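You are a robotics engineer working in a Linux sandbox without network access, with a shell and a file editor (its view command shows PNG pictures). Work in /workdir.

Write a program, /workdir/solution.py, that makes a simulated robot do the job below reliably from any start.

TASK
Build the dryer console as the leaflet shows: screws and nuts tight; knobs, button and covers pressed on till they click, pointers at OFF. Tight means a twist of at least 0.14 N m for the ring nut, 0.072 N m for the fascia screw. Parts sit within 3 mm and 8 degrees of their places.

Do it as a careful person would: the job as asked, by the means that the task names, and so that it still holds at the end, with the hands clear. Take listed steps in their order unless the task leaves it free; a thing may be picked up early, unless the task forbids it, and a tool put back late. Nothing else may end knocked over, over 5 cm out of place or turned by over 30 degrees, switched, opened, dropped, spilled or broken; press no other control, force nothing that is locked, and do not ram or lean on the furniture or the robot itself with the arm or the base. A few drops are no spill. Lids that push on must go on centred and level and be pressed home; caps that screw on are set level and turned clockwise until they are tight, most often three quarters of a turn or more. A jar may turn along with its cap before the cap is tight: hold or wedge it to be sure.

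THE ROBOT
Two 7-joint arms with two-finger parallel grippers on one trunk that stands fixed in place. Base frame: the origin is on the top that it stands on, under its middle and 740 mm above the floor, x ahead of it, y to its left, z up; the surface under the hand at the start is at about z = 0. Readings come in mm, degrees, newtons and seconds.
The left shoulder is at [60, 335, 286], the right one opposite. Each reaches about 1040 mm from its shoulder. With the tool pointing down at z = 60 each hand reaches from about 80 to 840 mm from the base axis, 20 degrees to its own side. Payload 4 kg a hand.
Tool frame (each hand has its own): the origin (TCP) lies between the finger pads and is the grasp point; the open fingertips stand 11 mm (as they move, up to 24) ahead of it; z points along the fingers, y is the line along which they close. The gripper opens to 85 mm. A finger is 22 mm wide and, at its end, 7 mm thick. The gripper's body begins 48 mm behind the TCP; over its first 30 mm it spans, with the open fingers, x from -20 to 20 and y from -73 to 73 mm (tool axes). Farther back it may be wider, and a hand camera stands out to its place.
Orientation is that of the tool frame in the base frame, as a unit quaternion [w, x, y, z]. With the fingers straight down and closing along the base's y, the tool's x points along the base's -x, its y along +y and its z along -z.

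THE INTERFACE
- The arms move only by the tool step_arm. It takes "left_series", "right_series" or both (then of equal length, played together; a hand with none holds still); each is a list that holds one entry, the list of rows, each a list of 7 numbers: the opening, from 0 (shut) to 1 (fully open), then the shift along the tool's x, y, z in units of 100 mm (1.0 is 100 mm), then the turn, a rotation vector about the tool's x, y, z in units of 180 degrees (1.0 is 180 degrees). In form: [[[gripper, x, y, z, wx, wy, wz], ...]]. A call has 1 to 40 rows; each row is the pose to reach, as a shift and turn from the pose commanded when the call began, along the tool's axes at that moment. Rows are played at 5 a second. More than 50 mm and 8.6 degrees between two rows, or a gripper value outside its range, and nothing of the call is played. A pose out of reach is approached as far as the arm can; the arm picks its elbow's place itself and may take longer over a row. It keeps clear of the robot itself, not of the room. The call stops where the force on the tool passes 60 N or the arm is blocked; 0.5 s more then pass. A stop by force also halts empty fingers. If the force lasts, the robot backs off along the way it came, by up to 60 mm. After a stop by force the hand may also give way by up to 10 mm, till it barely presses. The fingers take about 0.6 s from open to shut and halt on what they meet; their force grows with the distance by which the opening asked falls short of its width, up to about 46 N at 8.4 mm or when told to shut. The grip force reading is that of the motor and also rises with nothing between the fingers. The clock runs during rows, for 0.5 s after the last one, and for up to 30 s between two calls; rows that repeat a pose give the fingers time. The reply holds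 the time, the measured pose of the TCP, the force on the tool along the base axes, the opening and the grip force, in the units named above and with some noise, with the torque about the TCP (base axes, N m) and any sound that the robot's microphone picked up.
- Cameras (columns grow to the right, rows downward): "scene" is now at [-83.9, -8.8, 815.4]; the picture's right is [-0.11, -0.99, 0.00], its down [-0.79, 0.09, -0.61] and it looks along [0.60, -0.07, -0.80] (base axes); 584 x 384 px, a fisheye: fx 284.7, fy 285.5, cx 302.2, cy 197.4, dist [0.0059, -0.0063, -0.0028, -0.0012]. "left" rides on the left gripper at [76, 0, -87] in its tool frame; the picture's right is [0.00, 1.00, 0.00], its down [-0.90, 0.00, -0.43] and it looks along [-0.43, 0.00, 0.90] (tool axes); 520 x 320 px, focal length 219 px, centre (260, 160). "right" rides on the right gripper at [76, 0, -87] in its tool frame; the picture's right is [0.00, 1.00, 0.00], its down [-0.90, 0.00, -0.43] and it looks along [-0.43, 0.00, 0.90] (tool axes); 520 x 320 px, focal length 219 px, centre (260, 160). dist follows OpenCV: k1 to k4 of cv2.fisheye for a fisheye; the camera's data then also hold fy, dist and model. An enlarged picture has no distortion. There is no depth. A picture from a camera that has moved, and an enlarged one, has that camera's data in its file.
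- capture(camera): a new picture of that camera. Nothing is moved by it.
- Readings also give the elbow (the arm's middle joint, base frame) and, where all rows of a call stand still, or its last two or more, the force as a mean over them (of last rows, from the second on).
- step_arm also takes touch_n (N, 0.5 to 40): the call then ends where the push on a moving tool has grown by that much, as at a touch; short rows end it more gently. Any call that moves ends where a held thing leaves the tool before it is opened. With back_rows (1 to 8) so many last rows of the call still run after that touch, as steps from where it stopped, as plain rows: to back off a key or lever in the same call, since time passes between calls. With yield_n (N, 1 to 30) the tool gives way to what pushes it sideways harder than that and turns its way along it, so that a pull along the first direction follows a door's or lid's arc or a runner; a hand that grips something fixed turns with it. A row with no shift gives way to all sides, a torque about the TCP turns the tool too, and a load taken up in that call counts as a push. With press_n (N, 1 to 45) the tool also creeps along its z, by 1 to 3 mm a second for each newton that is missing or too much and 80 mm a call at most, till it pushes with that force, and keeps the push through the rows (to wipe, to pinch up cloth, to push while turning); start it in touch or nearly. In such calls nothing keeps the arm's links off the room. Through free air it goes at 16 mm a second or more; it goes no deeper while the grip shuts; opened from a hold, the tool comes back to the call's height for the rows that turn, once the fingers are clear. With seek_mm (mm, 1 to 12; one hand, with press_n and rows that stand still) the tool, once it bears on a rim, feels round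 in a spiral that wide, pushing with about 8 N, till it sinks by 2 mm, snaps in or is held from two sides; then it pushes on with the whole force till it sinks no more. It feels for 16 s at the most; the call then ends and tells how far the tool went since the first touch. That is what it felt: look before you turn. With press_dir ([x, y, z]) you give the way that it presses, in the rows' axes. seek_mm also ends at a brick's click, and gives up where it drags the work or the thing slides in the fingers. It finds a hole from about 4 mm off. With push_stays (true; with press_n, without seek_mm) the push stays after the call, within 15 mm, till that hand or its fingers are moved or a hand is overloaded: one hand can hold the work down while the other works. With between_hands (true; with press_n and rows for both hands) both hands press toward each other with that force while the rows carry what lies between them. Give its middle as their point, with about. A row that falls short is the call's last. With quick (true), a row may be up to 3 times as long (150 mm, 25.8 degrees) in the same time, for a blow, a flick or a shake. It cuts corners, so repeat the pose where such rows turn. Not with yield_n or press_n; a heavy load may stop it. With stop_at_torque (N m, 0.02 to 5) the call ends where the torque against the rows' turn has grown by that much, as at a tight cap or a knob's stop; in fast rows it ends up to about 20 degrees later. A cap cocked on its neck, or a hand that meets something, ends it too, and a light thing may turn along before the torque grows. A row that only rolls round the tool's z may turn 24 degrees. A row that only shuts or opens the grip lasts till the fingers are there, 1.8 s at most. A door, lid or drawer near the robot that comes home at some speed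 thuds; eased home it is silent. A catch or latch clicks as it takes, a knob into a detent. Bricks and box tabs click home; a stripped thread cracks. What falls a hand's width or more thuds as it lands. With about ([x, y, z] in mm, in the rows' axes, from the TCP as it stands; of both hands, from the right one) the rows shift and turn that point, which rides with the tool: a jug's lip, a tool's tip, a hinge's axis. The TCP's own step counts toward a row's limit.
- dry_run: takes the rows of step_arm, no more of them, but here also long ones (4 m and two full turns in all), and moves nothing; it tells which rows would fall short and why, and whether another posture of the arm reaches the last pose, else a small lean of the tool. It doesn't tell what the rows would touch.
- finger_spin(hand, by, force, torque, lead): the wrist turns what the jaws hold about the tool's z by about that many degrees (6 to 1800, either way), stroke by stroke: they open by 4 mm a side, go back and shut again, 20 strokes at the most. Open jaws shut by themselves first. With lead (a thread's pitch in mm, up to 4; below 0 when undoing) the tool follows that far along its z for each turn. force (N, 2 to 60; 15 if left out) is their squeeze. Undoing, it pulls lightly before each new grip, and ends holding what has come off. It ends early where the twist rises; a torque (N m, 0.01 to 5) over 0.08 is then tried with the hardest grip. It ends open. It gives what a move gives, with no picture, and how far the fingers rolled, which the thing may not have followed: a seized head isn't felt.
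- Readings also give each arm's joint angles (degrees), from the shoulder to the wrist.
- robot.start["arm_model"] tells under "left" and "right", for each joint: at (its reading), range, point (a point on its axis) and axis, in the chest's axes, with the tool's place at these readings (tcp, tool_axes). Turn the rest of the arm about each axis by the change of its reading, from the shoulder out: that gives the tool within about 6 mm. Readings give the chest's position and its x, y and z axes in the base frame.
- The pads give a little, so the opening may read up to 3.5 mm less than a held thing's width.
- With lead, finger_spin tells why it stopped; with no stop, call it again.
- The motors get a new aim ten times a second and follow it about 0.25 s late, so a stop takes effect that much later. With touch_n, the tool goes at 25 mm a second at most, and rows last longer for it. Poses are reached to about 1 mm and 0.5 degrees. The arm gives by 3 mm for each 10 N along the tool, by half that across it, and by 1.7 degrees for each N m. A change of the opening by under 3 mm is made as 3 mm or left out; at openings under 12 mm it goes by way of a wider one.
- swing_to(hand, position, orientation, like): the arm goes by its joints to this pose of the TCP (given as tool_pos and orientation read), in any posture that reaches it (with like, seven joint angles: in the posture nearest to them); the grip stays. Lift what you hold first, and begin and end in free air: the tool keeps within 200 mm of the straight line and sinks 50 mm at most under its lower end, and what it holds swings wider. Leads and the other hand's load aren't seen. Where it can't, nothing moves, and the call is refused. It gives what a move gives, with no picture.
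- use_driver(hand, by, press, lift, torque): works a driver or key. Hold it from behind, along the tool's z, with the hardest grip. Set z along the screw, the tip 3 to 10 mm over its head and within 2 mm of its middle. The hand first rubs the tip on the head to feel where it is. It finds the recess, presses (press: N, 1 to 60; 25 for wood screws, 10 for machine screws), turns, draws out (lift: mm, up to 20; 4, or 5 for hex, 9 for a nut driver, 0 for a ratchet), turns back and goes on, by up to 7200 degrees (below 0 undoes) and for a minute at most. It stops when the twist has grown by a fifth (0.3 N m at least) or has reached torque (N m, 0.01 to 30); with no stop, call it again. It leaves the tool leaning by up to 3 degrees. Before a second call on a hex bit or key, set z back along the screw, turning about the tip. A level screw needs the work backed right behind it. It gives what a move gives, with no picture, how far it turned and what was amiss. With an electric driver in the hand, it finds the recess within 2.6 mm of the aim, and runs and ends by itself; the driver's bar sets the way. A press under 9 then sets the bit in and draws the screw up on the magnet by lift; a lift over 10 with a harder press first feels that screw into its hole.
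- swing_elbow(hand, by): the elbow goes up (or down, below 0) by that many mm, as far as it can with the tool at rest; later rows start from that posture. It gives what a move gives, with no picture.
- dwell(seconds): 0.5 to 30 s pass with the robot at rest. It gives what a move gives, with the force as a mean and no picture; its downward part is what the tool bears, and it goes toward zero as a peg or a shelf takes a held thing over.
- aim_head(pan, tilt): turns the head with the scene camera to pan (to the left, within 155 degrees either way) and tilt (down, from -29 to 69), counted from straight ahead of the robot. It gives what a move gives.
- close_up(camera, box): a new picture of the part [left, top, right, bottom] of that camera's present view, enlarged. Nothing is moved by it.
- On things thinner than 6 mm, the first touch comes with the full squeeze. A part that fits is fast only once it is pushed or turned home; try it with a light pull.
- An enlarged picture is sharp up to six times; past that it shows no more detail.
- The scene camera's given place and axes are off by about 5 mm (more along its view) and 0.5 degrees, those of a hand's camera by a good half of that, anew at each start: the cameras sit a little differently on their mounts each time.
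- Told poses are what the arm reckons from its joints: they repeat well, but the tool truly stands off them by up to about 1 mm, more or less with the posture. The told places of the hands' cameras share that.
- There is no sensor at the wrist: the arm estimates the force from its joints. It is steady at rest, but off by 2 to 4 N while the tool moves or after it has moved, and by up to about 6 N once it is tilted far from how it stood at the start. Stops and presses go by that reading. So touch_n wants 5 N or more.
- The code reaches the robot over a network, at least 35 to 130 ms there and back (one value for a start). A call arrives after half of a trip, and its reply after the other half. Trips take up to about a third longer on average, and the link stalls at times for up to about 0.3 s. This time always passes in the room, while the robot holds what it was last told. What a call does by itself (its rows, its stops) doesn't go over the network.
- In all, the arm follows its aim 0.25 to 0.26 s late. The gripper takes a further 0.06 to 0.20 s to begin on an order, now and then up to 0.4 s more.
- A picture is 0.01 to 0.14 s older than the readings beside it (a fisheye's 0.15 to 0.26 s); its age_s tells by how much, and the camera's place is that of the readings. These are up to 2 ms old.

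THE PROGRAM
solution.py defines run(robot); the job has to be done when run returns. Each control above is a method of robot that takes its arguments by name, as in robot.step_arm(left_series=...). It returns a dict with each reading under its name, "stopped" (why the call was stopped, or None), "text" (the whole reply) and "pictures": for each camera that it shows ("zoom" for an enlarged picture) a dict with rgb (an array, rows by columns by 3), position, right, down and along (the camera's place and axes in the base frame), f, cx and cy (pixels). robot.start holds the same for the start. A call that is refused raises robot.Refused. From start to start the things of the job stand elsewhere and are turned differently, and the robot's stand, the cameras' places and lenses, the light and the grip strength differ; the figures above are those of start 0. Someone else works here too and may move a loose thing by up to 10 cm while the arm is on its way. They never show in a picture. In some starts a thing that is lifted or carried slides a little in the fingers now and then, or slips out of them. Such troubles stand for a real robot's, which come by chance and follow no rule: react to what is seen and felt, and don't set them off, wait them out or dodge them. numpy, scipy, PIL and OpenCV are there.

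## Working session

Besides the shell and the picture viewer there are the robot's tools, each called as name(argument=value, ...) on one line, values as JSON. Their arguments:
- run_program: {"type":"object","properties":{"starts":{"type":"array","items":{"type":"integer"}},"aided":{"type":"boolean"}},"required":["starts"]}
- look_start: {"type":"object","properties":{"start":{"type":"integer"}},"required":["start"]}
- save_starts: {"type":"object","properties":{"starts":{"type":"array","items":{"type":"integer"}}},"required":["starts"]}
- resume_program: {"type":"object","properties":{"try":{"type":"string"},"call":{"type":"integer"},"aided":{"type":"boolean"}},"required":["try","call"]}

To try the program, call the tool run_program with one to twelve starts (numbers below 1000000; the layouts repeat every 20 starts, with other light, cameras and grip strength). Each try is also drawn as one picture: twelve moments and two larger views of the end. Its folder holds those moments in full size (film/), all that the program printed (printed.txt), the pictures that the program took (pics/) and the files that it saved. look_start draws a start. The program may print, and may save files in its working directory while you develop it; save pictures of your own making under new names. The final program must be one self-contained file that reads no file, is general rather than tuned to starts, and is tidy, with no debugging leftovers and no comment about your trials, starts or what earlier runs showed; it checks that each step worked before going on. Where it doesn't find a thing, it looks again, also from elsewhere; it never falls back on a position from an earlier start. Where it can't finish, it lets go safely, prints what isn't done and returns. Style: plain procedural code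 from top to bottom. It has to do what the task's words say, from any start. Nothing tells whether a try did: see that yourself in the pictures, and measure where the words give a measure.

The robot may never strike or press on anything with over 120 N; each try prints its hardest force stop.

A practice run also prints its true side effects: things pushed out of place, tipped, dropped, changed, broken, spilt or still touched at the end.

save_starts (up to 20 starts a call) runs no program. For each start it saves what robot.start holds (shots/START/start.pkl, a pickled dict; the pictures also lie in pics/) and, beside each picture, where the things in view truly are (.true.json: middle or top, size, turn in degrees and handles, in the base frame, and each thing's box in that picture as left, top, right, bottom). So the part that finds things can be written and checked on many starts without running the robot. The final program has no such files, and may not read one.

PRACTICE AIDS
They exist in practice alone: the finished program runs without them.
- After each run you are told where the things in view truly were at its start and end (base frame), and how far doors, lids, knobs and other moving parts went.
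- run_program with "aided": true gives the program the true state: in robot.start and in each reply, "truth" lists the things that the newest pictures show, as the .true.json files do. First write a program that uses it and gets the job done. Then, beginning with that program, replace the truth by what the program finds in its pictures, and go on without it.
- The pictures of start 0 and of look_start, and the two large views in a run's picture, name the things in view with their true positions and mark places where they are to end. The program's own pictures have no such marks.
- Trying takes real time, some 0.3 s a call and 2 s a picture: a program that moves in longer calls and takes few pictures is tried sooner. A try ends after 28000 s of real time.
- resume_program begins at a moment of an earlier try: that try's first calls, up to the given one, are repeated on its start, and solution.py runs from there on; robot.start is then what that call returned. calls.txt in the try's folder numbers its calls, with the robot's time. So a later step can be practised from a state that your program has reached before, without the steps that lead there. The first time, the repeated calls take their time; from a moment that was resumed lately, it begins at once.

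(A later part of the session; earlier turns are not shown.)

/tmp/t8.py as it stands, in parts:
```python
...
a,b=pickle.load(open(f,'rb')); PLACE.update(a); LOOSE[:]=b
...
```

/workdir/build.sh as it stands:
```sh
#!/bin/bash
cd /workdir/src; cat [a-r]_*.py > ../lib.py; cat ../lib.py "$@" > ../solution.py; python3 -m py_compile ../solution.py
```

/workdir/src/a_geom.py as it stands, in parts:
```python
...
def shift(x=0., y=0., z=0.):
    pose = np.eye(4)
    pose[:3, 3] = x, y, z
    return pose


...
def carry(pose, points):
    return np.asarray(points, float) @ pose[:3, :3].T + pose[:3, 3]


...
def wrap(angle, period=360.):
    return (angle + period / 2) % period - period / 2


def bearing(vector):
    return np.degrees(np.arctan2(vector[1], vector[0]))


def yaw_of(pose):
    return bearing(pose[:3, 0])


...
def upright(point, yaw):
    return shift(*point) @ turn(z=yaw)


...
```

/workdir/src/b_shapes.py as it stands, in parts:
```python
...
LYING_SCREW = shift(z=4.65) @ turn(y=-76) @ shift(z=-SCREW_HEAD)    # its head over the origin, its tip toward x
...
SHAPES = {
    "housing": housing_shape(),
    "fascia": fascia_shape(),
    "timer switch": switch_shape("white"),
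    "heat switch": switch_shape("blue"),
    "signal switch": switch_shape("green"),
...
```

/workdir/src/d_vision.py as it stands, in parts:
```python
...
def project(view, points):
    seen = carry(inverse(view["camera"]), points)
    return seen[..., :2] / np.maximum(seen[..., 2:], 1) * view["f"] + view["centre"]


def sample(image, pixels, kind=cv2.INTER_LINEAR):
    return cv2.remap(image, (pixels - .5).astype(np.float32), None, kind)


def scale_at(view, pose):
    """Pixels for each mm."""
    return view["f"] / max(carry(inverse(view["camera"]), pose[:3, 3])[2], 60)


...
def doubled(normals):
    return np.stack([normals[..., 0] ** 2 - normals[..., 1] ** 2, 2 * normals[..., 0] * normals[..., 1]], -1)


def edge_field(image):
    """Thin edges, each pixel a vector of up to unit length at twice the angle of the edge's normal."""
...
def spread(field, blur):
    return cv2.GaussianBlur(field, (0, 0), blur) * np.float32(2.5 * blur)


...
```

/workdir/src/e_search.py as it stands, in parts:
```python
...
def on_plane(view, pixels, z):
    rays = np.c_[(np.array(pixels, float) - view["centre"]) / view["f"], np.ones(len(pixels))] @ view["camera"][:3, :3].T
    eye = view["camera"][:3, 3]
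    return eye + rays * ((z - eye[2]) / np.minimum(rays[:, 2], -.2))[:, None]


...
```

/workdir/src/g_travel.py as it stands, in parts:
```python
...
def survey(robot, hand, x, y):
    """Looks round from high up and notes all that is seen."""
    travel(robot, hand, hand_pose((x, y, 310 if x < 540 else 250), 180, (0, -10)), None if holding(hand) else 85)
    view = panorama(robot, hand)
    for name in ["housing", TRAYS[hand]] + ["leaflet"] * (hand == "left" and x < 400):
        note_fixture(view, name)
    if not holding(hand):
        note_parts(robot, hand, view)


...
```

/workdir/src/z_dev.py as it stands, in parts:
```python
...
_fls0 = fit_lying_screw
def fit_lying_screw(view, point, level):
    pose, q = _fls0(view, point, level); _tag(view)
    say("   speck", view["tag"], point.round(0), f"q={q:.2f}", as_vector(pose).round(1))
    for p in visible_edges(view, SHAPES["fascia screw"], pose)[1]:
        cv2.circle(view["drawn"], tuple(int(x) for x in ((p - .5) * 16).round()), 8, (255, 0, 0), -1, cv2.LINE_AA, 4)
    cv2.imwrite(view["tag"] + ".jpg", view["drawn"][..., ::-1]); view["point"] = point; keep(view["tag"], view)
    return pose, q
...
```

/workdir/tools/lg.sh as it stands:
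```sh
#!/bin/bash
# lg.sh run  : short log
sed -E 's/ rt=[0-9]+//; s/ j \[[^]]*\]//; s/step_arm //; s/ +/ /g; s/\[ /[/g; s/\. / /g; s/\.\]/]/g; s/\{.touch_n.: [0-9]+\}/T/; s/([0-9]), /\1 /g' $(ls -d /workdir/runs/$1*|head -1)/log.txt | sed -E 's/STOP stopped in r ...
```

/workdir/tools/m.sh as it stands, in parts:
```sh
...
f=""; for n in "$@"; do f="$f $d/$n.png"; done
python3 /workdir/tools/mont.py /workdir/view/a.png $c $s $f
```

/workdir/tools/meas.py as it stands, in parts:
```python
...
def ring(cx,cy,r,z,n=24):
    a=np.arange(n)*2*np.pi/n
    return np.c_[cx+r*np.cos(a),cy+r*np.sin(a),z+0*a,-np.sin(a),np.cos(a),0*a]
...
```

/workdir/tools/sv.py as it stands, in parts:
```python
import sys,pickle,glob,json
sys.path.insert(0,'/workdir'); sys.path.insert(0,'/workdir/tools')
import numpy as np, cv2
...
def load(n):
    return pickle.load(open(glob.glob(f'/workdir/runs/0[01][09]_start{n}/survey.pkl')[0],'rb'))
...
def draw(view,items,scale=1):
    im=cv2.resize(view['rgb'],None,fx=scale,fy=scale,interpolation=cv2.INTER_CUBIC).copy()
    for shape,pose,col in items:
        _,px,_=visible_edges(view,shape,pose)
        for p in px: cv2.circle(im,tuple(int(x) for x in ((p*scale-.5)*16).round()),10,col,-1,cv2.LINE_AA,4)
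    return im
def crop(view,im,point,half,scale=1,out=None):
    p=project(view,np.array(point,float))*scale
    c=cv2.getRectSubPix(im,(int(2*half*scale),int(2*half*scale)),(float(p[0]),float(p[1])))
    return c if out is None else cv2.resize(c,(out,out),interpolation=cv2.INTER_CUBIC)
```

```bash
cd /workdir && cp /tmp/sc.py tools/sc_old.py && cp /tmp/t8.py tools/t8.py 2>/dev/null; python3 - <<'EOF'
import re
p='src/e_search.py'; s=open(p).read()
i=s.index('def fit_lying_screw')
s=s[:i]+'''def screw_outline(view, pose, z, cell, radius):
    """A map round a screw's middle of the distance from its outline, as the camera throws that on the level z."""
    mask, middle = np.zeros((2 * radius + 1, 2 * radius + 1), np.uint8), carry(pose, [0, 0, 8])[:2]
    for rings in (((1.6, 0), (2.4, 1.3), (2.4, 10.7)), ((4.45, 10.7), (4.45, 13.7), (3.5, 14.8))):
        points = np.vstack([ring(r, height, step=1.)[:, :3] for r, height in rings])
        spots = (on_plane(view, project(view, carry(pose, points)), z)[:, :2] - middle) / cell + radius
        cv2.fillConvexPoly(mask, cv2.convexHull(np.round(spots * 16).astype(np.int32)), 1, shift=4)
    distance = cv2.distanceTransform(1 - mask, cv2.DIST_L2, 5) - cv2.distanceTransform(mask, cv2.DIST_L2, 5)
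    return cv2.GaussianBlur(distance + .5, (0, 0), 1) * cell


def fit_lying_screw(view, point, level):
    """The pose and match of a screw that lies near a point: a patch of metal with its outline, that ends where it ends."""
    cell, radius, z = .3, 45, level + 3.7
    x, y = np.meshgrid(*(middle + np.arange(-100, 101) * cell for middle in point[:2]))
    points = np.dstack([x, y, np.full_like(x, z)])
    blur = max(.7, .6 * cell * scale_at(view, shift(*point)))
    logs = np.log(sample(cv2.GaussianBlur(view["rgb"].astype(np.float32), (0, 0), blur), project(view, points)) + 12)
    light, tint = logs.mean(2), cv2.GaussianBlur(logs[..., 0] - logs[..., 2], (0, 0), 1)
    signs = [(cv2.morphologyEx(light, cv2.MORPH_GRADIENT, np.ones((3, 3))) - .08) / .25,
             (np.median(tint[25:-25, 25:-25]) - tint - .1) / .1, (light - np.median(light[25:-25, 25:-25]) - .15) / .15]
    metal = (np.clip(np.max(signs, axis=0), 0, 1) * (abs(tint - .15) < .3)).astype(np.float32)
    field, results = spread(edge_field(logs * 40), .8), []
    for yaw in range(0, 360, 6):
        distance = screw_outline(view, upright([*point[:2], level], yaw) @ shift(x=-4) @ LYING_SCREW, z, cell, radius)
        inside, outside, rim = distance < 0, (distance > .8) & (distance < 3.5), abs(distance) < .2
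        normals = np.dstack(np.gradient(distance)[::-1])
        normals = doubled(normals / (np.linalg.norm(normals, axis=2, keepdims=True) + 1e-9)) * rim[..., None] / rim.sum()
        score = sum(cv2.matchTemplate(image[25:-25, 25:-25], kernel.astype(np.float32), cv2.TM_CCORR)
                    for image, kernel in ((metal, inside / inside.sum() - outside / outside.sum()), (field, 1.5 * normals)))
        row, column = np.add(np.unravel_index(score.argmax(), score.shape), radius + 25)
        results.append((upright([*points[row, column, :2], level], yaw), score.max()))
    pose, score = max(results, key=match_of)
    beyond = carry(pose, list(product(np.r_[-20:-10, 11:21], (-1.5, 0, 1.5), [0])))
    score -= 1.1 * sample(metal, (beyond[None, :, :2] - points[0, 0, :2]) / cell + .5).mean()
    return pose @ shift(x=-4) @ LYING_SCREW, float(.65 * score)
'''
open(p,'w').write(s)
p='src/g_travel.py'; s=open(p).read()
s=s.replace('["leaflet"] * (hand == "left" and x < 400)','["leaflet"] * bool(hand == "left" and x < 400)')
open(p,'w').write(s)
EOF
./build.sh z_dev.py
cat > tools/sc.py <<'EOF'
import sys,time; sys.path.insert(0,'/workdir/tools')
from sv import *
R=[]; t=time.time()
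for d in sys.argv[1:]:
  for f in sorted(glob.glob(f'/workdir/runs/{d}*/v*.pkl')):
    v=pickle.load(open(f,'rb'))
    if 'point' not in v: continue
    p=v['point']; level=v.get('level',2.)
    pose,q=fit_lying_screw(v,p,level); v['covers']=[]
    h=14*scale_at(v,pose)
    c=crop(v,draw(v,[(SHAPES['fascia screw'],pose,(255,0,0))]),carry(pose,[0,0,8]),h,1,110).copy(); cv2.putText(c,f'{q:.2f}',(1,12),0,.45,(0,0,255),1)
    R.append((q,c))
R.sort(key=lambda r:-r[0]); print(len(R),time.time()-t)
ims=[r[1] for r in R[:72]]; ims+=[ims[0]*0]*(72-len(ims)); w=12
cv2.imwrite('/workdir/view/a.png',np.vstack([np.hstack(ims[i:i+w]) for i in range(0,72,w)])[...,::-1])
EOF
ls runs | tr '\n' ' '; python3 tools/sc.py 023 024
```

```text
002_start0 003_start0 004_start0 005_start0 006_start0 008_start0 008_start17 008_start9 009_start0 009_start1 009_start2 009_start3 009_start4 009_start5 009_start6 009_start7 009_start8 009_start9 010_start10 010_start11 010_start12 010_start13 010_start14 010_start15 010_start16 010_start17 010_start18 010_start19 011_start0 012_start0 013_start0 014_start0 015_start0 016_start0 017_start0 018_start0 019_start0 020_start0 021_start0 022_start0 023_start0 024_start0 024_start1 024_start2 024_start3 256 48.60848093032837
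```

View /workdir/view/a.png

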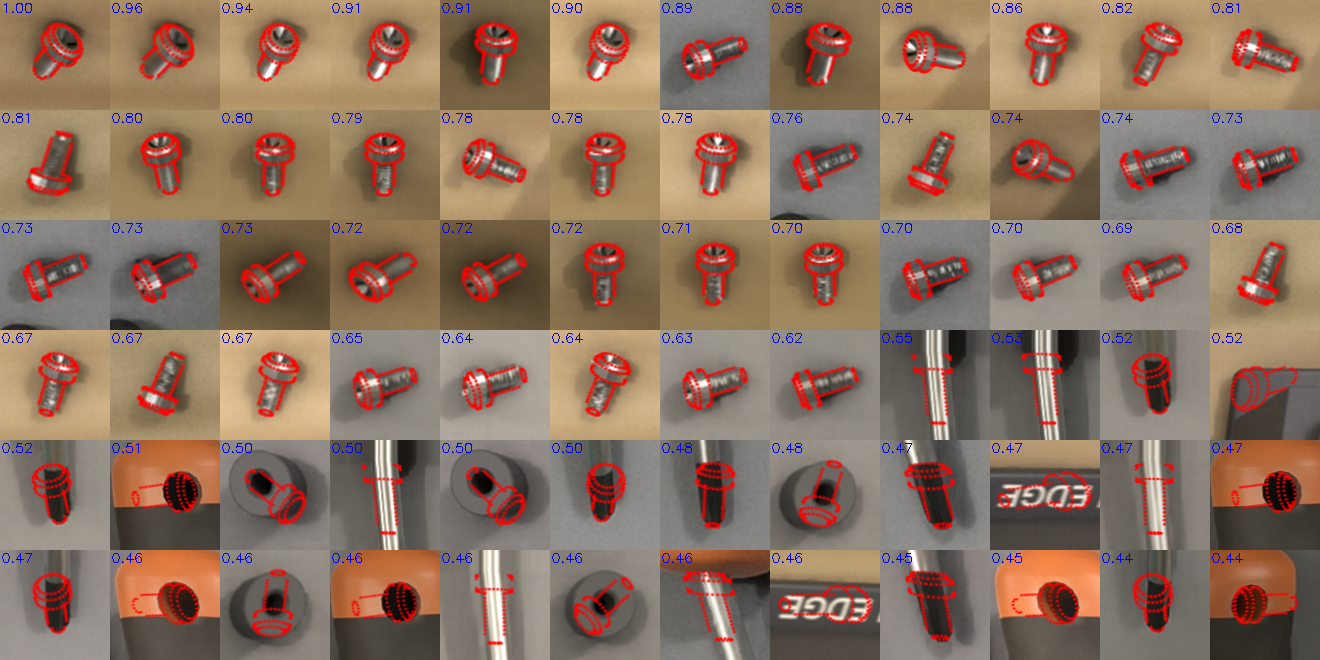

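```bash
cd /workdir && python3 - <<'EOF'
p='src/e_search.py'; s=open(p).read()
s=s.replace('''        results.append((upright([*points[row, column, :2], level], yaw), score.max()))
    pose, score = max(results, key=match_of)
''','''        results.append((upright([*points[row, column, :2], level], yaw), score.max(), normals, rim, row, column))
    pose, score, normals, rim, row, column = max(results, key=match_of)
    v, u = np.nonzero(rim)
    agreement = np.clip((field[v + row - radius, u + column - radius] * normals[rim]).sum(1) * rim.sum(), 0, 1)
    sectors = np.sort([part.mean() for part in np.array_split(agreement[np.argsort(wrap(bearing([u - radius, v - radius]) - yaw_of(pose) + 18))], 10)])
    view['dbg'] = sectors, score
''')
open(p,'w').write(s)
EOF
./build.sh z_dev.py
cat > /tmp/s2.py <<'EOF'
import sys,time; sys.path.insert(0,'/workdir/tools')
from sv import *
R=[]
for f in sorted(glob.glob(f'/workdir/runs/02[34]*/v*.pkl')):
    v=pickle.load(open(f,'rb'))
    if 'point' not in v: continue
    pose,q=fit_lying_screw(v,v['point'],2.); R.append((q,*v['dbg']))
R.sort(key=lambda r:-r[0])
np.set_printoptions(precision=2,suppress=True,linewidth=200)
for k in (2,3,4,5):
    m=np.array([r[1][:k].mean() for r in R]); print(k,'true',np.sort(m[:44])[:10],'false',np.sort(m[44:])[::-1][:10])
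    for w in (.3,.6,1):
        t=np.array([r[0] for r in R])+w*m; print('   ',w,np.sort(t[:44])[:5],np.sort(t[44:])[::-1][:6])
EOF
python3 /tmp/s2.py
```

```text
2 true [0.01 0.01 0.02 0.02 0.04 0.05 0.05 0.05 0.05 0.05] false [0.2  0.18 0.11 0.11 0.09 0.08 0.08 0.08 0.07 0.07]
    0.3 [0.64 0.65 0.66 0.66 0.68] [0.56 0.53 0.53 0.52 0.52 0.52]
    0.6 [0.66 0.67 0.67 0.68 0.69] [0.58 0.57 0.55 0.54 0.53 0.52]
    1 [0.68 0.69 0.69 0.69 0.72] [0.65 0.59 0.59 0.56 0.55 0.54]
3 true [0.02 0.02 0.04 0.05 0.06 0.06 0.07 0.07 0.08 0.08] false [0.21 0.2  0.17 0.15 0.14 0.14 0.14 0.12 0.12 0.11]
    0.3 [0.65 0.66 0.67 0.68 0.68] [0.58 0.55 0.53 0.53 0.53 0.53]
    0.6 [0.68 0.68 0.69 0.69 0.72] [0.61 0.59 0.58 0.56 0.56 0.54]
    1 [0.7  0.71 0.73 0.73 0.74] [0.67 0.65 0.65 0.6  0.59 0.58]
4 true [0.03 0.05 0.06 0.07 0.08 0.09 0.09 0.09 0.1  0.1 ] false [0.23 0.23 0.22 0.22 0.19 0.19 0.19 0.18 0.18 0.17]
    0.3 [0.66 0.67 0.68 0.68 0.69] [0.59 0.56 0.55 0.55 0.55 0.55]
    0.6 [0.69 0.71 0.71 0.71 0.73] [0.64 0.62 0.6  0.6  0.59 0.59]
    1 [0.73 0.74 0.75 0.76 0.77] [0.71 0.69 0.68 0.66 0.65 0.65]
5 true [0.07 0.07 0.09 0.1  0.1  0.11 0.11 0.12 0.12 0.13] false [0.28 0.27 0.25 0.25 0.25 0.24 0.24 0.23 0.22 0.21]
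    0.3 [0.67 0.67 0.69 0.7  0.7 ] [0.6  0.58 0.57 0.57 0.56 0.56]
    0.6 [0.7  0.72 0.73 0.73 0.75] [0.66 0.64 0.63 0.63 0.61 0.61]
    1 [0.74 0.77 0.79 0.79 0.79] [0.75 0.74 0.72 0.71 0.71 0.7 ]
```

```bash
cd /workdir && python3 - <<'EOF'
p='src/e_search.py'; s=open(p).read()
i=s.index("    v, u = np.nonzero(rim)"); j=s.index("    beyond = carry")
s=s[:i]+s[j:]
s=s.replace(", score.max(), normals, rim, row, column))",", score.max()))").replace("pose, score, normals, rim, row, column = max","pose, score = max").replace("float(.65 * score)","float(.63 * score)")
open(p,'w').write(s)
EOF
tools/lg.sh 024_start1 200 | sed -n '/== step 7/,$p' | head -70
```

```text
== step 7 fascia screw call 153 t=202.4
154 t=206.5 travel<survey r 15 [520.2 -329.9 309.5] F [0.0 0.1 -0.6] w 85.3 0.1 
 SURVEY p05 {'housing': [502.0 -162.0 89.0], 'switch ': [543.0 -519.0 90.0], 'leaflet': [339.0 36.0 89.0], 'knob tr': [560.0 224.0 90.0]} [('end cover', 764 -637 0.5), ('end cover', 761 -705 0.56), ('
160 t=212.5 travel<survey r 8 [590.4 -539.8 249.7] F [0.4 0.1 0.0] w 85.3 0.0 
 SURVEY p06 {'housing': [502.0 -162.0 89.0], 'switch ': [543.0 -519.0 90.0], 'leaflet': [339.0 36.0 89.0], 'knob tr': [560.0 224.0 90.0]} [('end cover', 764 -637 0.5), ('end cover', 761 -705 0.56), ('
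166 t=218.2 travel<survey l 10 [339.0 99.5 309.8] F [1.0 0.4 -0.2] w 85.3 0.1 
 speck v045 [484 286 4] q=0.28 [486.6 291.6 5.7 42.4 -67.7 54 ]
 speck v046 [544 288 4] q=0.31 [554.3 287.1 5.8 -7.8 -75.5 -10.1]
 speck v047 [353 133 4] q=0.33 [345.2 136 1.8 100.9 -18.2 127.7]
 speck v048 [267 401 4] q=0.30 [278.5 408.8 1.6 37.7 -69.4 48.1]
 speck v049 [323 62 4] q=0.37 [319.5 54.1 1.8 -74.6 -48 -94.5]
 speck v050 [549 308 4] q=0.20 [556 308.6 5.9 -28.1 -72.2 -36.1]
 speck v051 [459 66 4] q=0.35 [455 66.3 1.8 106.6 -8.8 135.4]
 speck v052 [288 326 4] q=0.28 [286 333.2 1.6 78.3 -43.7 100.6]
 SURVEY p07 {'housing': [502.0 -162.0 89.0], 'switch ': [543.0 -519.0 90.0], 'leaflet': [339.0 36.0 89.0], 'knob tr': [560.0 224.0 90.0]} [('end cover', 764 -637 0.5), ('end cover', 761 -705 0.56), ('
180 t=227.2 travel<survey l 8 [561.2 130.1 249.9] F [0.3 0.7 0.2] w 85.3 0.1 
 speck v053 [483 285 4] q=0.33 [478.6 296 5.8 71.1 -50.5 90.6]
 speck v054 [699 -33 4] q=0.29 [707.6 -42.1 1.8 -31.8 -71 -40.8]
 speck v055 [673 306 4] q=0.35 [672.5 297.7 5.7 -55.8 -60.6 -71.5]
 speck v056 [419 167 4] q=0.30 [421.9 159.8 5.6 -53.2 -62.1 -68.2]
 speck v057 [674 296 4] q=0.48 [678.2 303.8 5.7 39.1 -68.2 50.5]
 speck v058 [627 -20 4] q=0.27 [627.5 -32.8 1.8 -62.4 -56.4 -80.1]
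 speck v059 [358 132 4] q=0.53 [345.8 135.7 1.9 102.4 -16.4 130 ]
 speck v060 [668 277 4] q=0.25 [668.2 286.5 5.7 46.7 -65.4 59.8]
 SURVEY p08 {'housing': [502.0 -162.0 89.0], 'switch ': [543.0 -519.0 90.0], 'leaflet': [339.0 36.0 89.0], 'knob tr': [560.0 224.0 90.0]} [('end cover', 764 -637 0.5), ('end cover', 761 -705 0.56), ('
194 t=237.3 travel<survey l 8 [379.7 -20.3 309.9] F [0.1 0.4 0.3] w 85.3 0.1 
 speck v061 [484 287 4] q=0.31 [479.7 286.2 5.7 104.9 -10.3 134.7]
 speck v062 [578 293 4] q=0.40 [573.8 296.3 5.9 104.2 -11.8 133.5]
 speck v063 [582 -282 4] q=0.37 [582.5 -285.5 1.6 -63 -56.6 -80.1]
 speck v064 [324 59 4] q=0.31 [318.7 71.3 1.7 78.3 -43.7 100.6]
 speck v065 [227 -506 4] q=0.21 [230.6 -509.5 2 -12.4 -75.4 -15.8]
 speck v066 [355 131 4] q=0.41 [345.2 135.7 1.9 101.7 -16.9 129.2]
 speck v067 [320 -508 4] q=0.31 [316.9 -516.3 1.8 -90.3 -31.5 -115.4]
 speck v068 [581 -273 4] q=0.38 [582.3 -285.1 1.9 -63.4 -56.2 -80.7]
 SURVEY p09 {'housing': [502.0 -162.0 89.0], 'switch ': [543.0 -519.0 90.0], 'leaflet': [339.0 36.0 89.0], 'knob tr': [560.0 224.0 90.0]} [('end cover', 764 -637 0.5), ('end cover', 761 -705 0.56), ('
208 t=248.2 travel<travel l 12 [469.8 400.7 239.8] F [0.8 0.4 0.6] w 85.3 0.0 
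209 t=251.2 travel<survey r 11 [598.5 -149.4 250.8] F [-0.4 0.5 -0.5] w 85.3 0.1 
 SURVEY p10 {'housing': [502.0 -162.0 89.0], 'switch ': [543.0 -519.0 90.0], 'leaflet': [339.0 36.0 89.0], 'knob tr': [560.0 224.0 90.0]} [('end cover', 764 -637 0.5), ('end cover', 761 -705 0.56), ('
215 t=257.0 travel<survey l 7 [619.9 268.9 248.7] F [0.2 0.6 -1.0] w 85.3 0.0 
 speck v069 [481 284 4] q=0.30 [481.8 295.5 5.7 64.9 -55.3 82.5]
 speck v070 [667 284 4] q=0.34 [665.5 293.1 5.6 64 -55.1 82.3]
 speck v071 [701 -37 4] q=0.28 [703.3 -44.2 1.7 -48.5 -64.9 -61.8]
 speck v072 [357 131 4] q=0.53 [345.7 136.5 1.7 100.9 -16.7 129.8]
 speck v073 [756 480 4] q=0.24 [767.1 485.6 1.8 26.5 -72.6 34 ]
 speck v074 [550 68 4] q=0.31 [548.4 51.9 2 -60 -57.9 -77.1]
 speck v075 [755 -82 4] q=0.31 [761 -93.6 2 -39 -68.7 -49.9]
 speck v076 [629 -20 4] q=0.25 [624.9 -31.7 1.9 -69 -51.8 -88.3]
 SURVEY p11 {'housing': [502.0 -162.0 89.0], 'switch ': [543.0 -519.0 90.0], 'leaflet': [339.0 36.0 89.0], 'knob tr': [560.0 224.0 90.0]} [('end cover', 764 -637 0.5), ('end cover', 761 -705 0.56), ('
229 t=268.3 travel<survey r 13 [419.1 -579.8 308.5] F [-0.2 0.5 -0.1] w 85.3 0.0 
 SURVEY p12 {'housing': [502.0 -162.0 89.0], 'switch ': [543.0 -519.0 90.0], 'leaflet': [339.0 36.0 89.0], 'knob tr': [560.0 224.0 90.0]} [('end cover', 764 -637 0.5), ('end cover', 761 -705 0.56), ('
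235 t=273.4 travel<survey l 8 [379.4 240.3 309.5] F [1.1 1.2 0.0] w 85.3 0.1 
 speck v077 [484 284 4] q=0.27 [479.3 283.6 5.8 106.6 -7.8 136.5]
 speck v078 [580 285 4] q=0.40 [586.5 273.4 5.8 -43.5 -66.8 -55.8]
 speck v079 [549 67 4] q=0.35 [551.1 52.1 1.8 -47.8 -64.7 -61.3]
 speck v080 [353 134 4] q=0.44 [345.1 135.9 1.8 101.9 -16.8 128.8]
 speck v081 [459 68 4] q=0.31 [469.6 64.5 1.9 2.7 -76.2 3.5]
 speck v082 [324 65 4] q=0.42 [319.5 54.4 1.8 -74.1 -47.8 -94.8]
 speck v083 [344 335 4] q=0.37 [356 336.6 1.8 -0.2 -76.2 -0.1]
 speck v084 [581 276 4] q=0.36 [587.9 273 5.7 -35 -70 -45 ]
 SURVEY p13 {'housing': [502.0 -162.0 89.0], 'switch ': [543.0 -519.0 90.0], 'leaflet': [339.0 36.0 89.0], 'knob tr': [560.0 224.0 90.0]} [('end cover', 764 -637 0.5), ('end cover', 761 -705 0.56), ('
249 t=283.0 travel<survey r 7 [560.1 -679.9 249.6] F [-0.2 0.5 -0.3] w 85.3 0.1 
 SURVEY p14 {'housing': [502.0 -162.0 89.0], 'switch ': [543.0 -519.0 90.0], 'leaflet': [339.0 36.0 89.0], 'knob tr': [560.0 224.0 90.0]} [('end cover', 764 -637 0.5), ('end cover', 761 -705 0.56), ('
 plan right w 20.7 hand [328 72 25 245 -0 0] target [-212 0 28 0 0 140] 0.1s
255 t=288.4 travel<travel l 8 [469.4 473.1 240.0] F [1.1 -0.8 0.6] w 85.3 0.1 
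256 t=294.7 travel<approach r 20 [327.0 70.2 69.6] F [0.3 0.4 -0.6] w 21.3 0.0 
 fit v085 fascia screw q=0.50 [319.9 53.9 1.8 -72.5 -49.2 -92.6] d [0.5 0.3 0 0 -0.1 3.5] 
 fit v085 fascia screw q=0.51 [319.8 54 2.3 -73.8 -49.7 -92.4] d [0.5 0.2 0.5 0 -1.2 3.1] W
 plan right w 20.7 hand [327 72 25 248 -0 0] target [-212 0 28 0 0 140] 0.1s
258 t=295.9 take<bring r 1 [326.8 71.9 44.6] F [0.4 0.6 0.1] w 21.3 0.1 
259 t=297.6 feel_down<take r 1 T [327.5 71.9 23.9] F [-0.2 -1.1 4.4] w 21.3 0.2 
```

```bash
cd /workdir && tools/lg.sh 024_start1 330 | sed -n '/^259 /,$p' | head -40; grep -h finger_spin runs/01[45]*/log.txt runs/02[013]*/log.txt | cut -c1-420 | head -14
```

```text
259 t=297.6 feel_down<take r 1 T [327.5 71.9 23.9] F [-0.2 -1.1 4.4] w 21.3 0.2 
260 t=298.4 take<bring r 1 [327.5 71.9 23.9] F [-0.4 -0.7 3.3] w 21.3 0.0 
261 t=299.9 take<bring r 1 [327.5 72.5 24.4] F [0.0 -0.1 3.4] w 8.8 43.7 
262 t=306.0 travel<line_up r 25 [487.7 -387.5 86.6] F [-1.2 1.7 -1.9] w 8.8 43.5 
 fit v086 fascia screw q=0.60 [498.8 -375 61.5 -0.4 -0.4 -131 ] d [-0.3 0.1 0 0 -0.4 0 ] 
 fit v086 housing q=0.50 [502.5 -161 -0.7 0.4 0.4 89.4] d [0.5 -0.5 -0.5 0.5 0 -0 ] 
264 t=307.8 feel_down<line_up r 1 T [489.4 -385.3 66.4] F [-1.1 1.9 -2.1] w 8.8 43.6 
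 fit v087 fascia screw q=0.57 [500.3 -372.3 40.7 -0.3 0.3 -130.4] d [0 0 -0 0 0.4 0 ] 
 fit v087 housing q=0.53 [502.9 -161.2 -0.7 0.3 0.3 89.3] d [-0.2 -0.3 -0.7 0.4 0 -0.1] 
266 t=309.1 lower<bring r 1 [489.1 -386.2 65.2] F [-1.4 2.0 -2.2] w 8.8 44.1 
267 t=310.2 feel_down<lower r 1 T [489.1 -386.4 63.1] F [-1.2 2.1 -2.1] w 8.8 43.8 TOUCH 
268 t=311.1 lower<bring r 1 [489.0 -386.3 65.1] F [-1.5 1.9 -2.9] w 8.8 43.6 
269 t=312.6 lower<bring r 1 [490.2 -385.5 66.1] F [-1.2 2.4 -2.6] w 8.8 44.0 
270 t=314.2 feel_down<lower r 1 T [490.6 -385.8 56.7] F [-0.3 2.5 -1.2] w 8.8 44.0 TOUCH 
271 t=315.4 release<bring r 2 [490.6 -385.8 56.7] F [-0.5 2.5 -1.7] w 16.4 0.1 
272 t=316.5 release<bring r 2 [490.7 -385.7 101.4] F [-0.9 1.5 -2.3] w 16.4 0.0 
 fit v088 housing q=0.70 [503.3 -162.9 0.8 0 -0 89.6] d [-1.7 -1.5 0.7 -0 -0 0.3] 
 fit v088 fascia screw q=0.72 [500.5 -374.4 33.7 0 0 -130.4] d [0.3 -1.2 0 -0 0 0 ] 
274 t=321.3 travel<hand_over r 19 [500.2 -374.0 103.1] F [-0.8 -0.2 0.1] w 20.3 0.1 
 fit v089 housing q=0.54 [503.9 -161.4 0.5 -0.1 -0 89.4] d [1.5 0 0.6 -0.1 0 -0.2] 
 fit v089 fascia screw q=0.58 [502 -373.3 33.6 0.1 -0 -130.6] d [-0.6 1.4 -0 0 0 0 ] 
 fit v089 fascia screw q=0.58 [502 -373.4 32.9 1.5 -0.9 -130.6] d [-0.5 1.4 -0.7 1.1 0.8 0 ] W
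276 t=322.5 tighten<install r 1 [502.4 -374.2 76.7] F [0.0 0.4 -0.2] w 20.3 0.0 
277 t=324.2 feel_down<tighten r 1 T [501.8 -373.0 61.9] F [-0.2 0.5 0.4] w 20.3 0.1 TOUCH 
278 t=325.0 tighten<install r 1 [501.9 -372.9 63.1] F [0.3 0.6 -0.6] w 20.3 0.0 
279 t=393.2 tighten<install finger_spin r {'by': 1800 'force': 15 'torque': 0.1 'lead': 0.8} [501.3 -373.7 62.3] F [-0.1 0.1 -0.7] w 14.3 0.1 fingers rolled:747.0 strokes:7
280 t=458.1 tighten<install finger_spin r {'by': 1800 'force': 15 'torque': 0.1 'lead': 0.8} [501.3 -373.4 62.3] F [0.1 0.9 -0.3] w 14.3 0.1 fingers rolled:379.0 strokes:8
281 t=536.9 tighten<install finger_spin r {'by': 1800 'force': 15 'torque': 0.1 'lead': 0.8} [501.8 -373.3 62.3] F [-0.7 0.0 -1.0] w 14.3 0.2 fingers rolled:721.0 strokes:8
282 t=559.5 tighten<install finger_spin r {'by': 1800 'force': 15 'torque': 0.1 'lead': 0.8} [501.3 -373.2 62.5] F [0.1 0.9 -0.7] w 14.8 0.0 STOP the twist at the wrist rose to the torque asked for fingers rolled:51.0 strokes:3
283 t=562.4 travel<hand_over r 11 [502.1 -373.4 97.6] F [-0.4 0.8 -0.9] w 20.8 0.0 
 fit v090 housing q=0.59 [502.7 -161 -0.5 -0.1 -0.1 89.7] d [0.4 0.3 -0.5 -0.1 0 0.3] 
 fit v090 fascia screw q=0.62 [501.2 -373.5 27 -0.1 -0.1 89.7] d [-0.5 0.3 0 -0 -0 0 ] 
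 fit v090 fascia screw q=0.63 [501.5 -373.3 27 -0.7 -1.6 89.7] d [-0.4 -0 -0.1 -1.4 -0.6 -0 ] W
== step 8 fascia screw call 284 t=562.4
285 t=564.9 travel<survey r 7 [519.4 -328.2 309.7] F [-0.8 -0.1 -0.6] w 85.3 0.0 
 SURVEY p15 {'housing': [503.0 -161.0 90.0], 'switch ': [543.0 -519.0 90.0], 'leaflet': [339.0 36.0 89.0], 'knob tr': [560.0 224.0 90.0]} [('end cover', 764 -637 0.5), ('end cover', 761 -705 0.56), ('ring nut', 619 222 0.82), ('ring nut', 685 222 0.91), ('control k', 619 165 0.64), ('control k', 686 166 0.67), ('end cover', 643 
291 t=571.0 travel<survey r 8 [591.1 -541.1 249.7] F [-0.5 0.8 -0.3] w 85.3 0.1 
 SURVEY p16 {'housing': [503.0 -161.0 90.0], 'switch ': [543.0 -519.0 90.0], 'leaflet': [339.0 36.0 89.0], 'knob tr': [560.0 224.0 90.0]} [('end cover', 764 -637 0.5), ('end cover', 761 -705 0.56), ('ring nut', 619 222 0.82), ('ring nut', 685 222 0.91), ('control k', 619 165 0.64), ('control k', 686 166 0.67), ('end cover', 643 
297 t=576.8 travel<survey l 11 [339.1 99.7 309.8] F [0.4 0.8 0.6] w 85.3 0.0 
 speck v091 [484 285 4] q=0.26 [484.9 296.4 5.7 53 -61.9 68.3]
12 t=242.5 rt=165 finger_spin l  {'by': 1080, 'force': 15, 'torque': 0.17, 'lead': 1.0} [516.5, -140.4, 67.3] F [-1.8, 0.9, 1.1] w 32.8 0.0 j [32, 66, -40, 51, 37, 73, 165]  fingers rolled:960.0 strokes:6
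14 t=312.0 rt=331 finger_spin l  {'by': 1080, 'force': 15, 'torque': 0.17, 'lead': 1.0} [515.1, -140.6, 65.9] F [-1.3, 1.3, 0.4] w 32.5 0.1 j [33, 65, -37, 52, 36, 72, 156]  fingers rolled:890.0 strokes:6
12 t=215.0 rt=33 finger_spin r  {'by': 1080, 'force': 15, 'torque': 0.09, 'lead': 0.8} [555.0, -338.2, 68.2] F [0.0, -2.4, 0.6] w 0.0 36.7 j [-8, 42, -12, 94, 12, 45, 2] STOP the jaws are shut, and hold nothing fingers rolled:0.0 strokes:0
14 t=217.2 rt=38 finger_spin r  {'by': 1080, 'force': 15, 'torque': 0.09, 'lead': 0.8} [555.0, -338.2, 68.2] F [0.0, -2.4, 0.6] w 0.0 37.0 j [-8, 42, -12, 94, 12, 45, 2] STOP the jaws are shut, and hold nothing fingers rolled:0.0 strokes:0
16 t=219.3 rt=42 finger_spin r  {'by': 1080, 'force': 15, 'torque': 0.09, 'lead': 0.8} [555.0, -338.2, 68.2] F [0.0, -2.4, 0.6] w 0.0 36.4 j [-8, 42, -12, 94, 12, 45, 2] STOP the jaws are shut, and hold nothing fingers rolled:0.0 strokes:0
18 t=221.5 rt=47 finger_spin r  {'by': 1080, 'force': 15, 'torque': 0.09, 'lead': 0.8} [555.1, -338.2, 68.2] F [0.0, -2.3, 0.6] w 0.0 36.5 j [-8, 42, -12, 94, 12, 45, 2] STOP the jaws are shut, and hold nothing fingers rolled:0.0 strokes:0
20 t=223.6 rt=51 finger_spin r  {'by': 1080, 'force': 15, 'torque': 0.09, 'lead': 0.8} [555.1, -338.2, 68.2] F [0.0, -2.4, 0.6] w 0.0 36.7 j [-8, 42, -12, 94, 12, 45, 2] STOP the jaws are shut, and hold nothing fingers rolled:0.0 strokes:0
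12 t=286.8 rt=487 finger_spin r  {'by': 1080, 'force': 15, 'torque': 0.09, 'lead': 0.8} [552.9, -339.1, 62.5] F [2.2, -3.4, -1.0] w 14.3 0.1 j [29, 50, 51, 97, -46, 56, -170]  fingers rolled:940.0 strokes:6
14 t=359.5 rt=854 finger_spin r  {'by': 1080, 'force': 15, 'torque': 0.09, 'lead': 0.8} [552.3, -339.6, 62.8] F [-1.0, -3.0, -0.7] w 14.3 0.1 j [-5, 42, -5, 96, 5, 43, 11]  fingers rolled:546.0 strokes:7
16 t=434.3 rt=1169 finger_spin r  {'by': 1080, 'force': 15, 'torque': 0.09, 'lead': 0.8} [552.8, -339.1, 62.6] F [0.2, -2.5, -0.6] w 14.3 0.1 j [8, 42, 14, 96, -14, 44, -42] STOP the twist at the wrist rose to the torque asked for fingers rolled:583.0 strokes:9
```

```bash
cd /workdir && tools/lg.sh 024_start0 230 | sed -n '/== step 1 /,/== step 2/p' | cut -c1-170; tools/lg.sh 024_start0 230 | sed -n '/== step 6 /,/== step 7/p' | cut -c1-170
```

```text
== step 1 heat switch call 71 t=98.6
 plan right w 45.9 hand [564 -514 42 186 0 0] target [-82 0 5 0 0 0] 0.0s
72 t=101.2 travel<approach r 8 [564.3 -514.0 86.0] F [0.4 -0.9 0.1] w 45.6 0.0 
 fit v022 heat switch q=0.69 [563.8 -513.8 4.2 0 -0 96.5] d [0.2 0.1 0.2 -0 -0 0.1] 
 plan right w 45.9 hand [564 -514 42 187 0 0] target [-82 0 5 0 0 0] 0.0s
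74 t=102.1 take<bring r 1 [563.4 -513.7 60.8] F [-0.4 -1.6 -1.2] w 45.6 0.1 
75 t=103.4 feel_down<take r 1 T [563.9 -513.3 41.9] F [0.1 -1.4 0.9] w 45.6 0.1 
76 t=105.0 take<bring r 1 [563.8 -513.4 42.7] F [-0.1 -1.8 0.3] w 33.9 45.5 
77 t=107.9 travel<line_up r 10 [519.6 -213.6 77.4] F [0.6 -2.6 -2.4] w 33.9 45.6 
 fit v023 heat switch q=0.59 [519 -213.3 38.2 -0.4 -2 99.2] d [-1.1 0.1 0.5 0.5 1.1 0 ] 
 fit v023 housing q=0.64 [507.6 -132.9 0.1 -0.2 -0.2 99 ] d [-0.2 0.3 0.1 -0.2 0 -0.1] 
79 t=109.5 feel_down<line_up r 1 T [520.2 -214.1 56.2] F [1.0 -1.3 -1.8] w 33.9 45.9 
 fit v024 heat switch q=0.54 [519.1 -214.4 17.3 -0.6 -0.2 99.3] d [-0.4 -0.1 0.2 0.2 0 -0 ] 
 fit v024 housing q=0.68 [508 -132.4 0.9 -0.2 -0.3 99 ] d [0.5 -0.4 0.9 -0.3 -0 -0 ] 
81 t=110.5 lower<bring r 1 [523.1 -212.3 56.3] F [0.6 -3.3 -1.5] w 33.9 45.9 
82 t=111.5 feel_down<lower r 1 T [522.8 -213.3 52.6] F [0.6 -1.2 -0.9] w 33.9 45.7 TOUCH 
83 t=112.3 lower<bring r 1 [522.8 -213.3 55.7] F [0.2 -1.2 -1.0] w 33.9 44.9 
84 t=113.1 lower<bring r 1 [522.9 -211.8 54.4] F [0.3 -0.4 -0.7] w 33.9 44.9 
85 t=114.2 feel_down<lower r 1 T [524.3 -212.6 52.6] F [0.9 -0.6 0.2] w 33.9 46.0 TOUCH 
86 t=115.0 lower<bring r 1 [523.1 -212.5 54.6] F [2.1 -0.4 -1.4] w 33.9 46.1 
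87 t=115.8 lower<bring r 1 [521.2 -213.0 55.0] F [2.6 -0.6 -2.4] w 33.9 45.2 
88 t=116.9 feel_down<lower r 1 T [520.7 -213.7 43.5] F [0.8 -3.2 2.2] w 33.9 46.2 
89 t=118.5 release<bring r 2 [520.7 -213.7 43.4] F [1.4 -0.7 -1.6] w 42.8 0.1 
90 t=119.4 release<bring r 2 [521.5 -213.0 87.6] F [0.4 0.2 0.4] w 42.8 0.0 
 fit v025 housing q=0.65 [507.3 -132.5 0.3 -0.1 -0.2 99 ] d [-0 0.8 0.2 -0.2 -0 0 ] 
 fit v025 heat switch q=0.59 [520.4 -213.5 5.7 -0.1 -0.1 99.8] d [0 -0.2 0.5 0.1 0.1 0.8] 
 fit v025 heat switch q=0.60 [520.3 -213.4 6.5 0.8 0.9 100.1] d [0 -0.2 1.3 1.2 0 1.1] W
== step 2 signal switch call 91 t=119.4
== step 6 fascia call 154 t=195.2
 plan right w 70.0 hand [672 -126 38 273 0 -0] target [0 0 33 0 0 0] 0.0s
155 t=198.7 travel<approach r 13 [673.0 -126.7 82.3] F [0.8 -2.5 -0.9] w 70.8 0.2 
 fit v042 fascia q=0.86 [672.6 -126 17.7 -0 -0 92.7] d [0.4 -0.6 0.2 0.1 0.3 -0.1] 
 plan right w 70.0 hand [673 -126 38 273 0 0] target [0 0 33 0 0 0] 0.0s
157 t=199.8 take<bring r 1 [671.0 -125.5 47.1] F [0.6 -0.8 -1.2] w 70.8 0.0 
158 t=200.7 feel_down<take r 1 T [673.8 -125.8 39.0] F [-0.2 -1.6 -1.0] w 70.8 0.0 
159 t=202.8 take<bring r 1 [674.9 -124.9 45.5] F [-0.3 -2.7 1.2] w 0.0 36.7 STOP stopped in row 1 (right hand): the held thing left the tool; the commanded pose is now th
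!! MISHAP it slipped from the fingers
160 t=203.9 back_off<back_off r 2 [674.7 -124.7 114.7] F [-0.5 -1.8 1.0] w 0.0 36.8 
 plan right w 70.0 hand [673 -126 38 273 0 0] target [0 0 33 0 0 0] 0.0s
161 t=205.2 travel<approach r 1 [672.3 -126.7 82.7] F [-1.3 -2.0 0.1] w 70.0 0.0 
 fit v043 fascia q=0.13 [672.4 -126.5 17.8 -0.2 0.1 92.9] d [-0.5 0.3 0.1 -0.1 0.2 0.1] 
 fit v043 fascia q=0.20 [664.1 -132.2 20.7 -3.7 1.3 93.2] d [-5.8 8.8 3 -1.4 3.2 0.5] W
!! MISHAP it isn't where it was
163 t=206.2 back_off<back_off r 1 [672.8 -126.3 115.2] F [0.1 -0.8 -0.8] w 70.0 0.0 
164 t=210.3 travel<survey r 15 [632.2 -126.0 249.8] F [-1.2 0.2 -0.8] w 85.1 0.0 
 SURVEY p06 {'housing': [507.0 -133.0 99.0], 'switch ': [573.0 -470.0 96.0], 'knob tr': [502.0 224.0 95.0], 'leaflet': [324.0 20.0 94.0]} [('ring nut', 634 -503 0.5), ('e
 plan right w 70.0 hand [700 -122 37 273 0 0] target [0 0 33 0 0 0] 0.0s
170 t=218.7 travel<approach r 15 [700.3 -122.6 81.6] F [0.7 -1.9 0.6] w 70.0 0.1 
 fit v044 fascia q=0.88 [700.2 -123.1 16.4 0.2 0.1 92.6] d [-0.7 -0.1 0 0.1 -0.1 -0.1] 
 plan right w 70.0 hand [700 -123 37 273 0 0] target [0 0 33 0 0 0] 0.0s
172 t=219.8 take<bring r 1 [700.5 -123.8 47.6] F [0.3 0.0 0.1] w 70.0 0.0 
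173 t=220.8 feel_down<take r 1 T [700.7 -122.9 36.5] F [-0.7 -0.5 -0.2] w 70.0 0.0 
174 t=222.5 take<bring r 1 [700.6 -122.8 36.8] F [-1.3 -0.9 0.2] w 58.0 45.7 
175 t=224.8 travel<line_up r 8 [506.4 -133.0 93.0] F [1.1 -2.1 -1.0] w 58.0 45.7 
 fit v045 fascia q=0.87 [506.1 -134 72.5 -0.2 0.4 99.3] d [-0.5 -0 0.1 0.1 -0.2 -0 ] 
 fit v045 housing q=0.00 [507.1 -132.8 0 -0 -0 98.9] d [-0 -0.4 0 -0 -0 -0.1] 
 fit v045 housing q=0.00 [507.1 -132.8 0 -0 -0 98.9] d [-0 -0.5 0 -0 -0 -0.1] W
177 t=226.5 feel_down<line_up r 1 T [506.8 -132.1 72.5] F [1.0 -1.6 -0.2] w 58.0 46.9 
 fit v046 fascia q=0.88 [506.4 -132.2 52.3 -0.3 0 99 ] d [0.4 0 -0.4 0.1 -0.2 -0 ] 
 fit v046 housing q=0.55 [506.6 -131.4 0.6 -0.1 -0.2 99.1] d [1.5 0 0.6 -0.2 -0 0.1] 
179 t=227.5 lower<bring r 1 [505.3 -131.0 70.6] F [0.6 -1.4 -1.1] w 58.0 45.6 
180 t=229.3 feel_down<lower r 1 T [507.4 -131.2 53.7] F [0.9 -1.3 0.4] w 58.0 46.0 TOUCH 
181 t=230.5 release<bring r 2 [507.3 -131.3 53.6] F [1.1 -1.2 -0.1] w 66.4 0.1 
182 t=232.0 release<bring r 1 [506.8 -131.8 97.8] F [-0.3 0.2 1.3] w 66.4 0.1 
 fit v047 housing q=0.52 [506.8 -132.9 0.2 -0.1 -0 99 ] d [-1.6 0 0.2 -0.1 0 -0.1] 
 fit v047 fascia q=0.88 [506.8 -131.5 33.7 -0 -0.1 99.3] d [1.5 -0.2 0.5 -0 -0.1 0.3] 
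== step 7 fascia screw call 183 t=232.0
```

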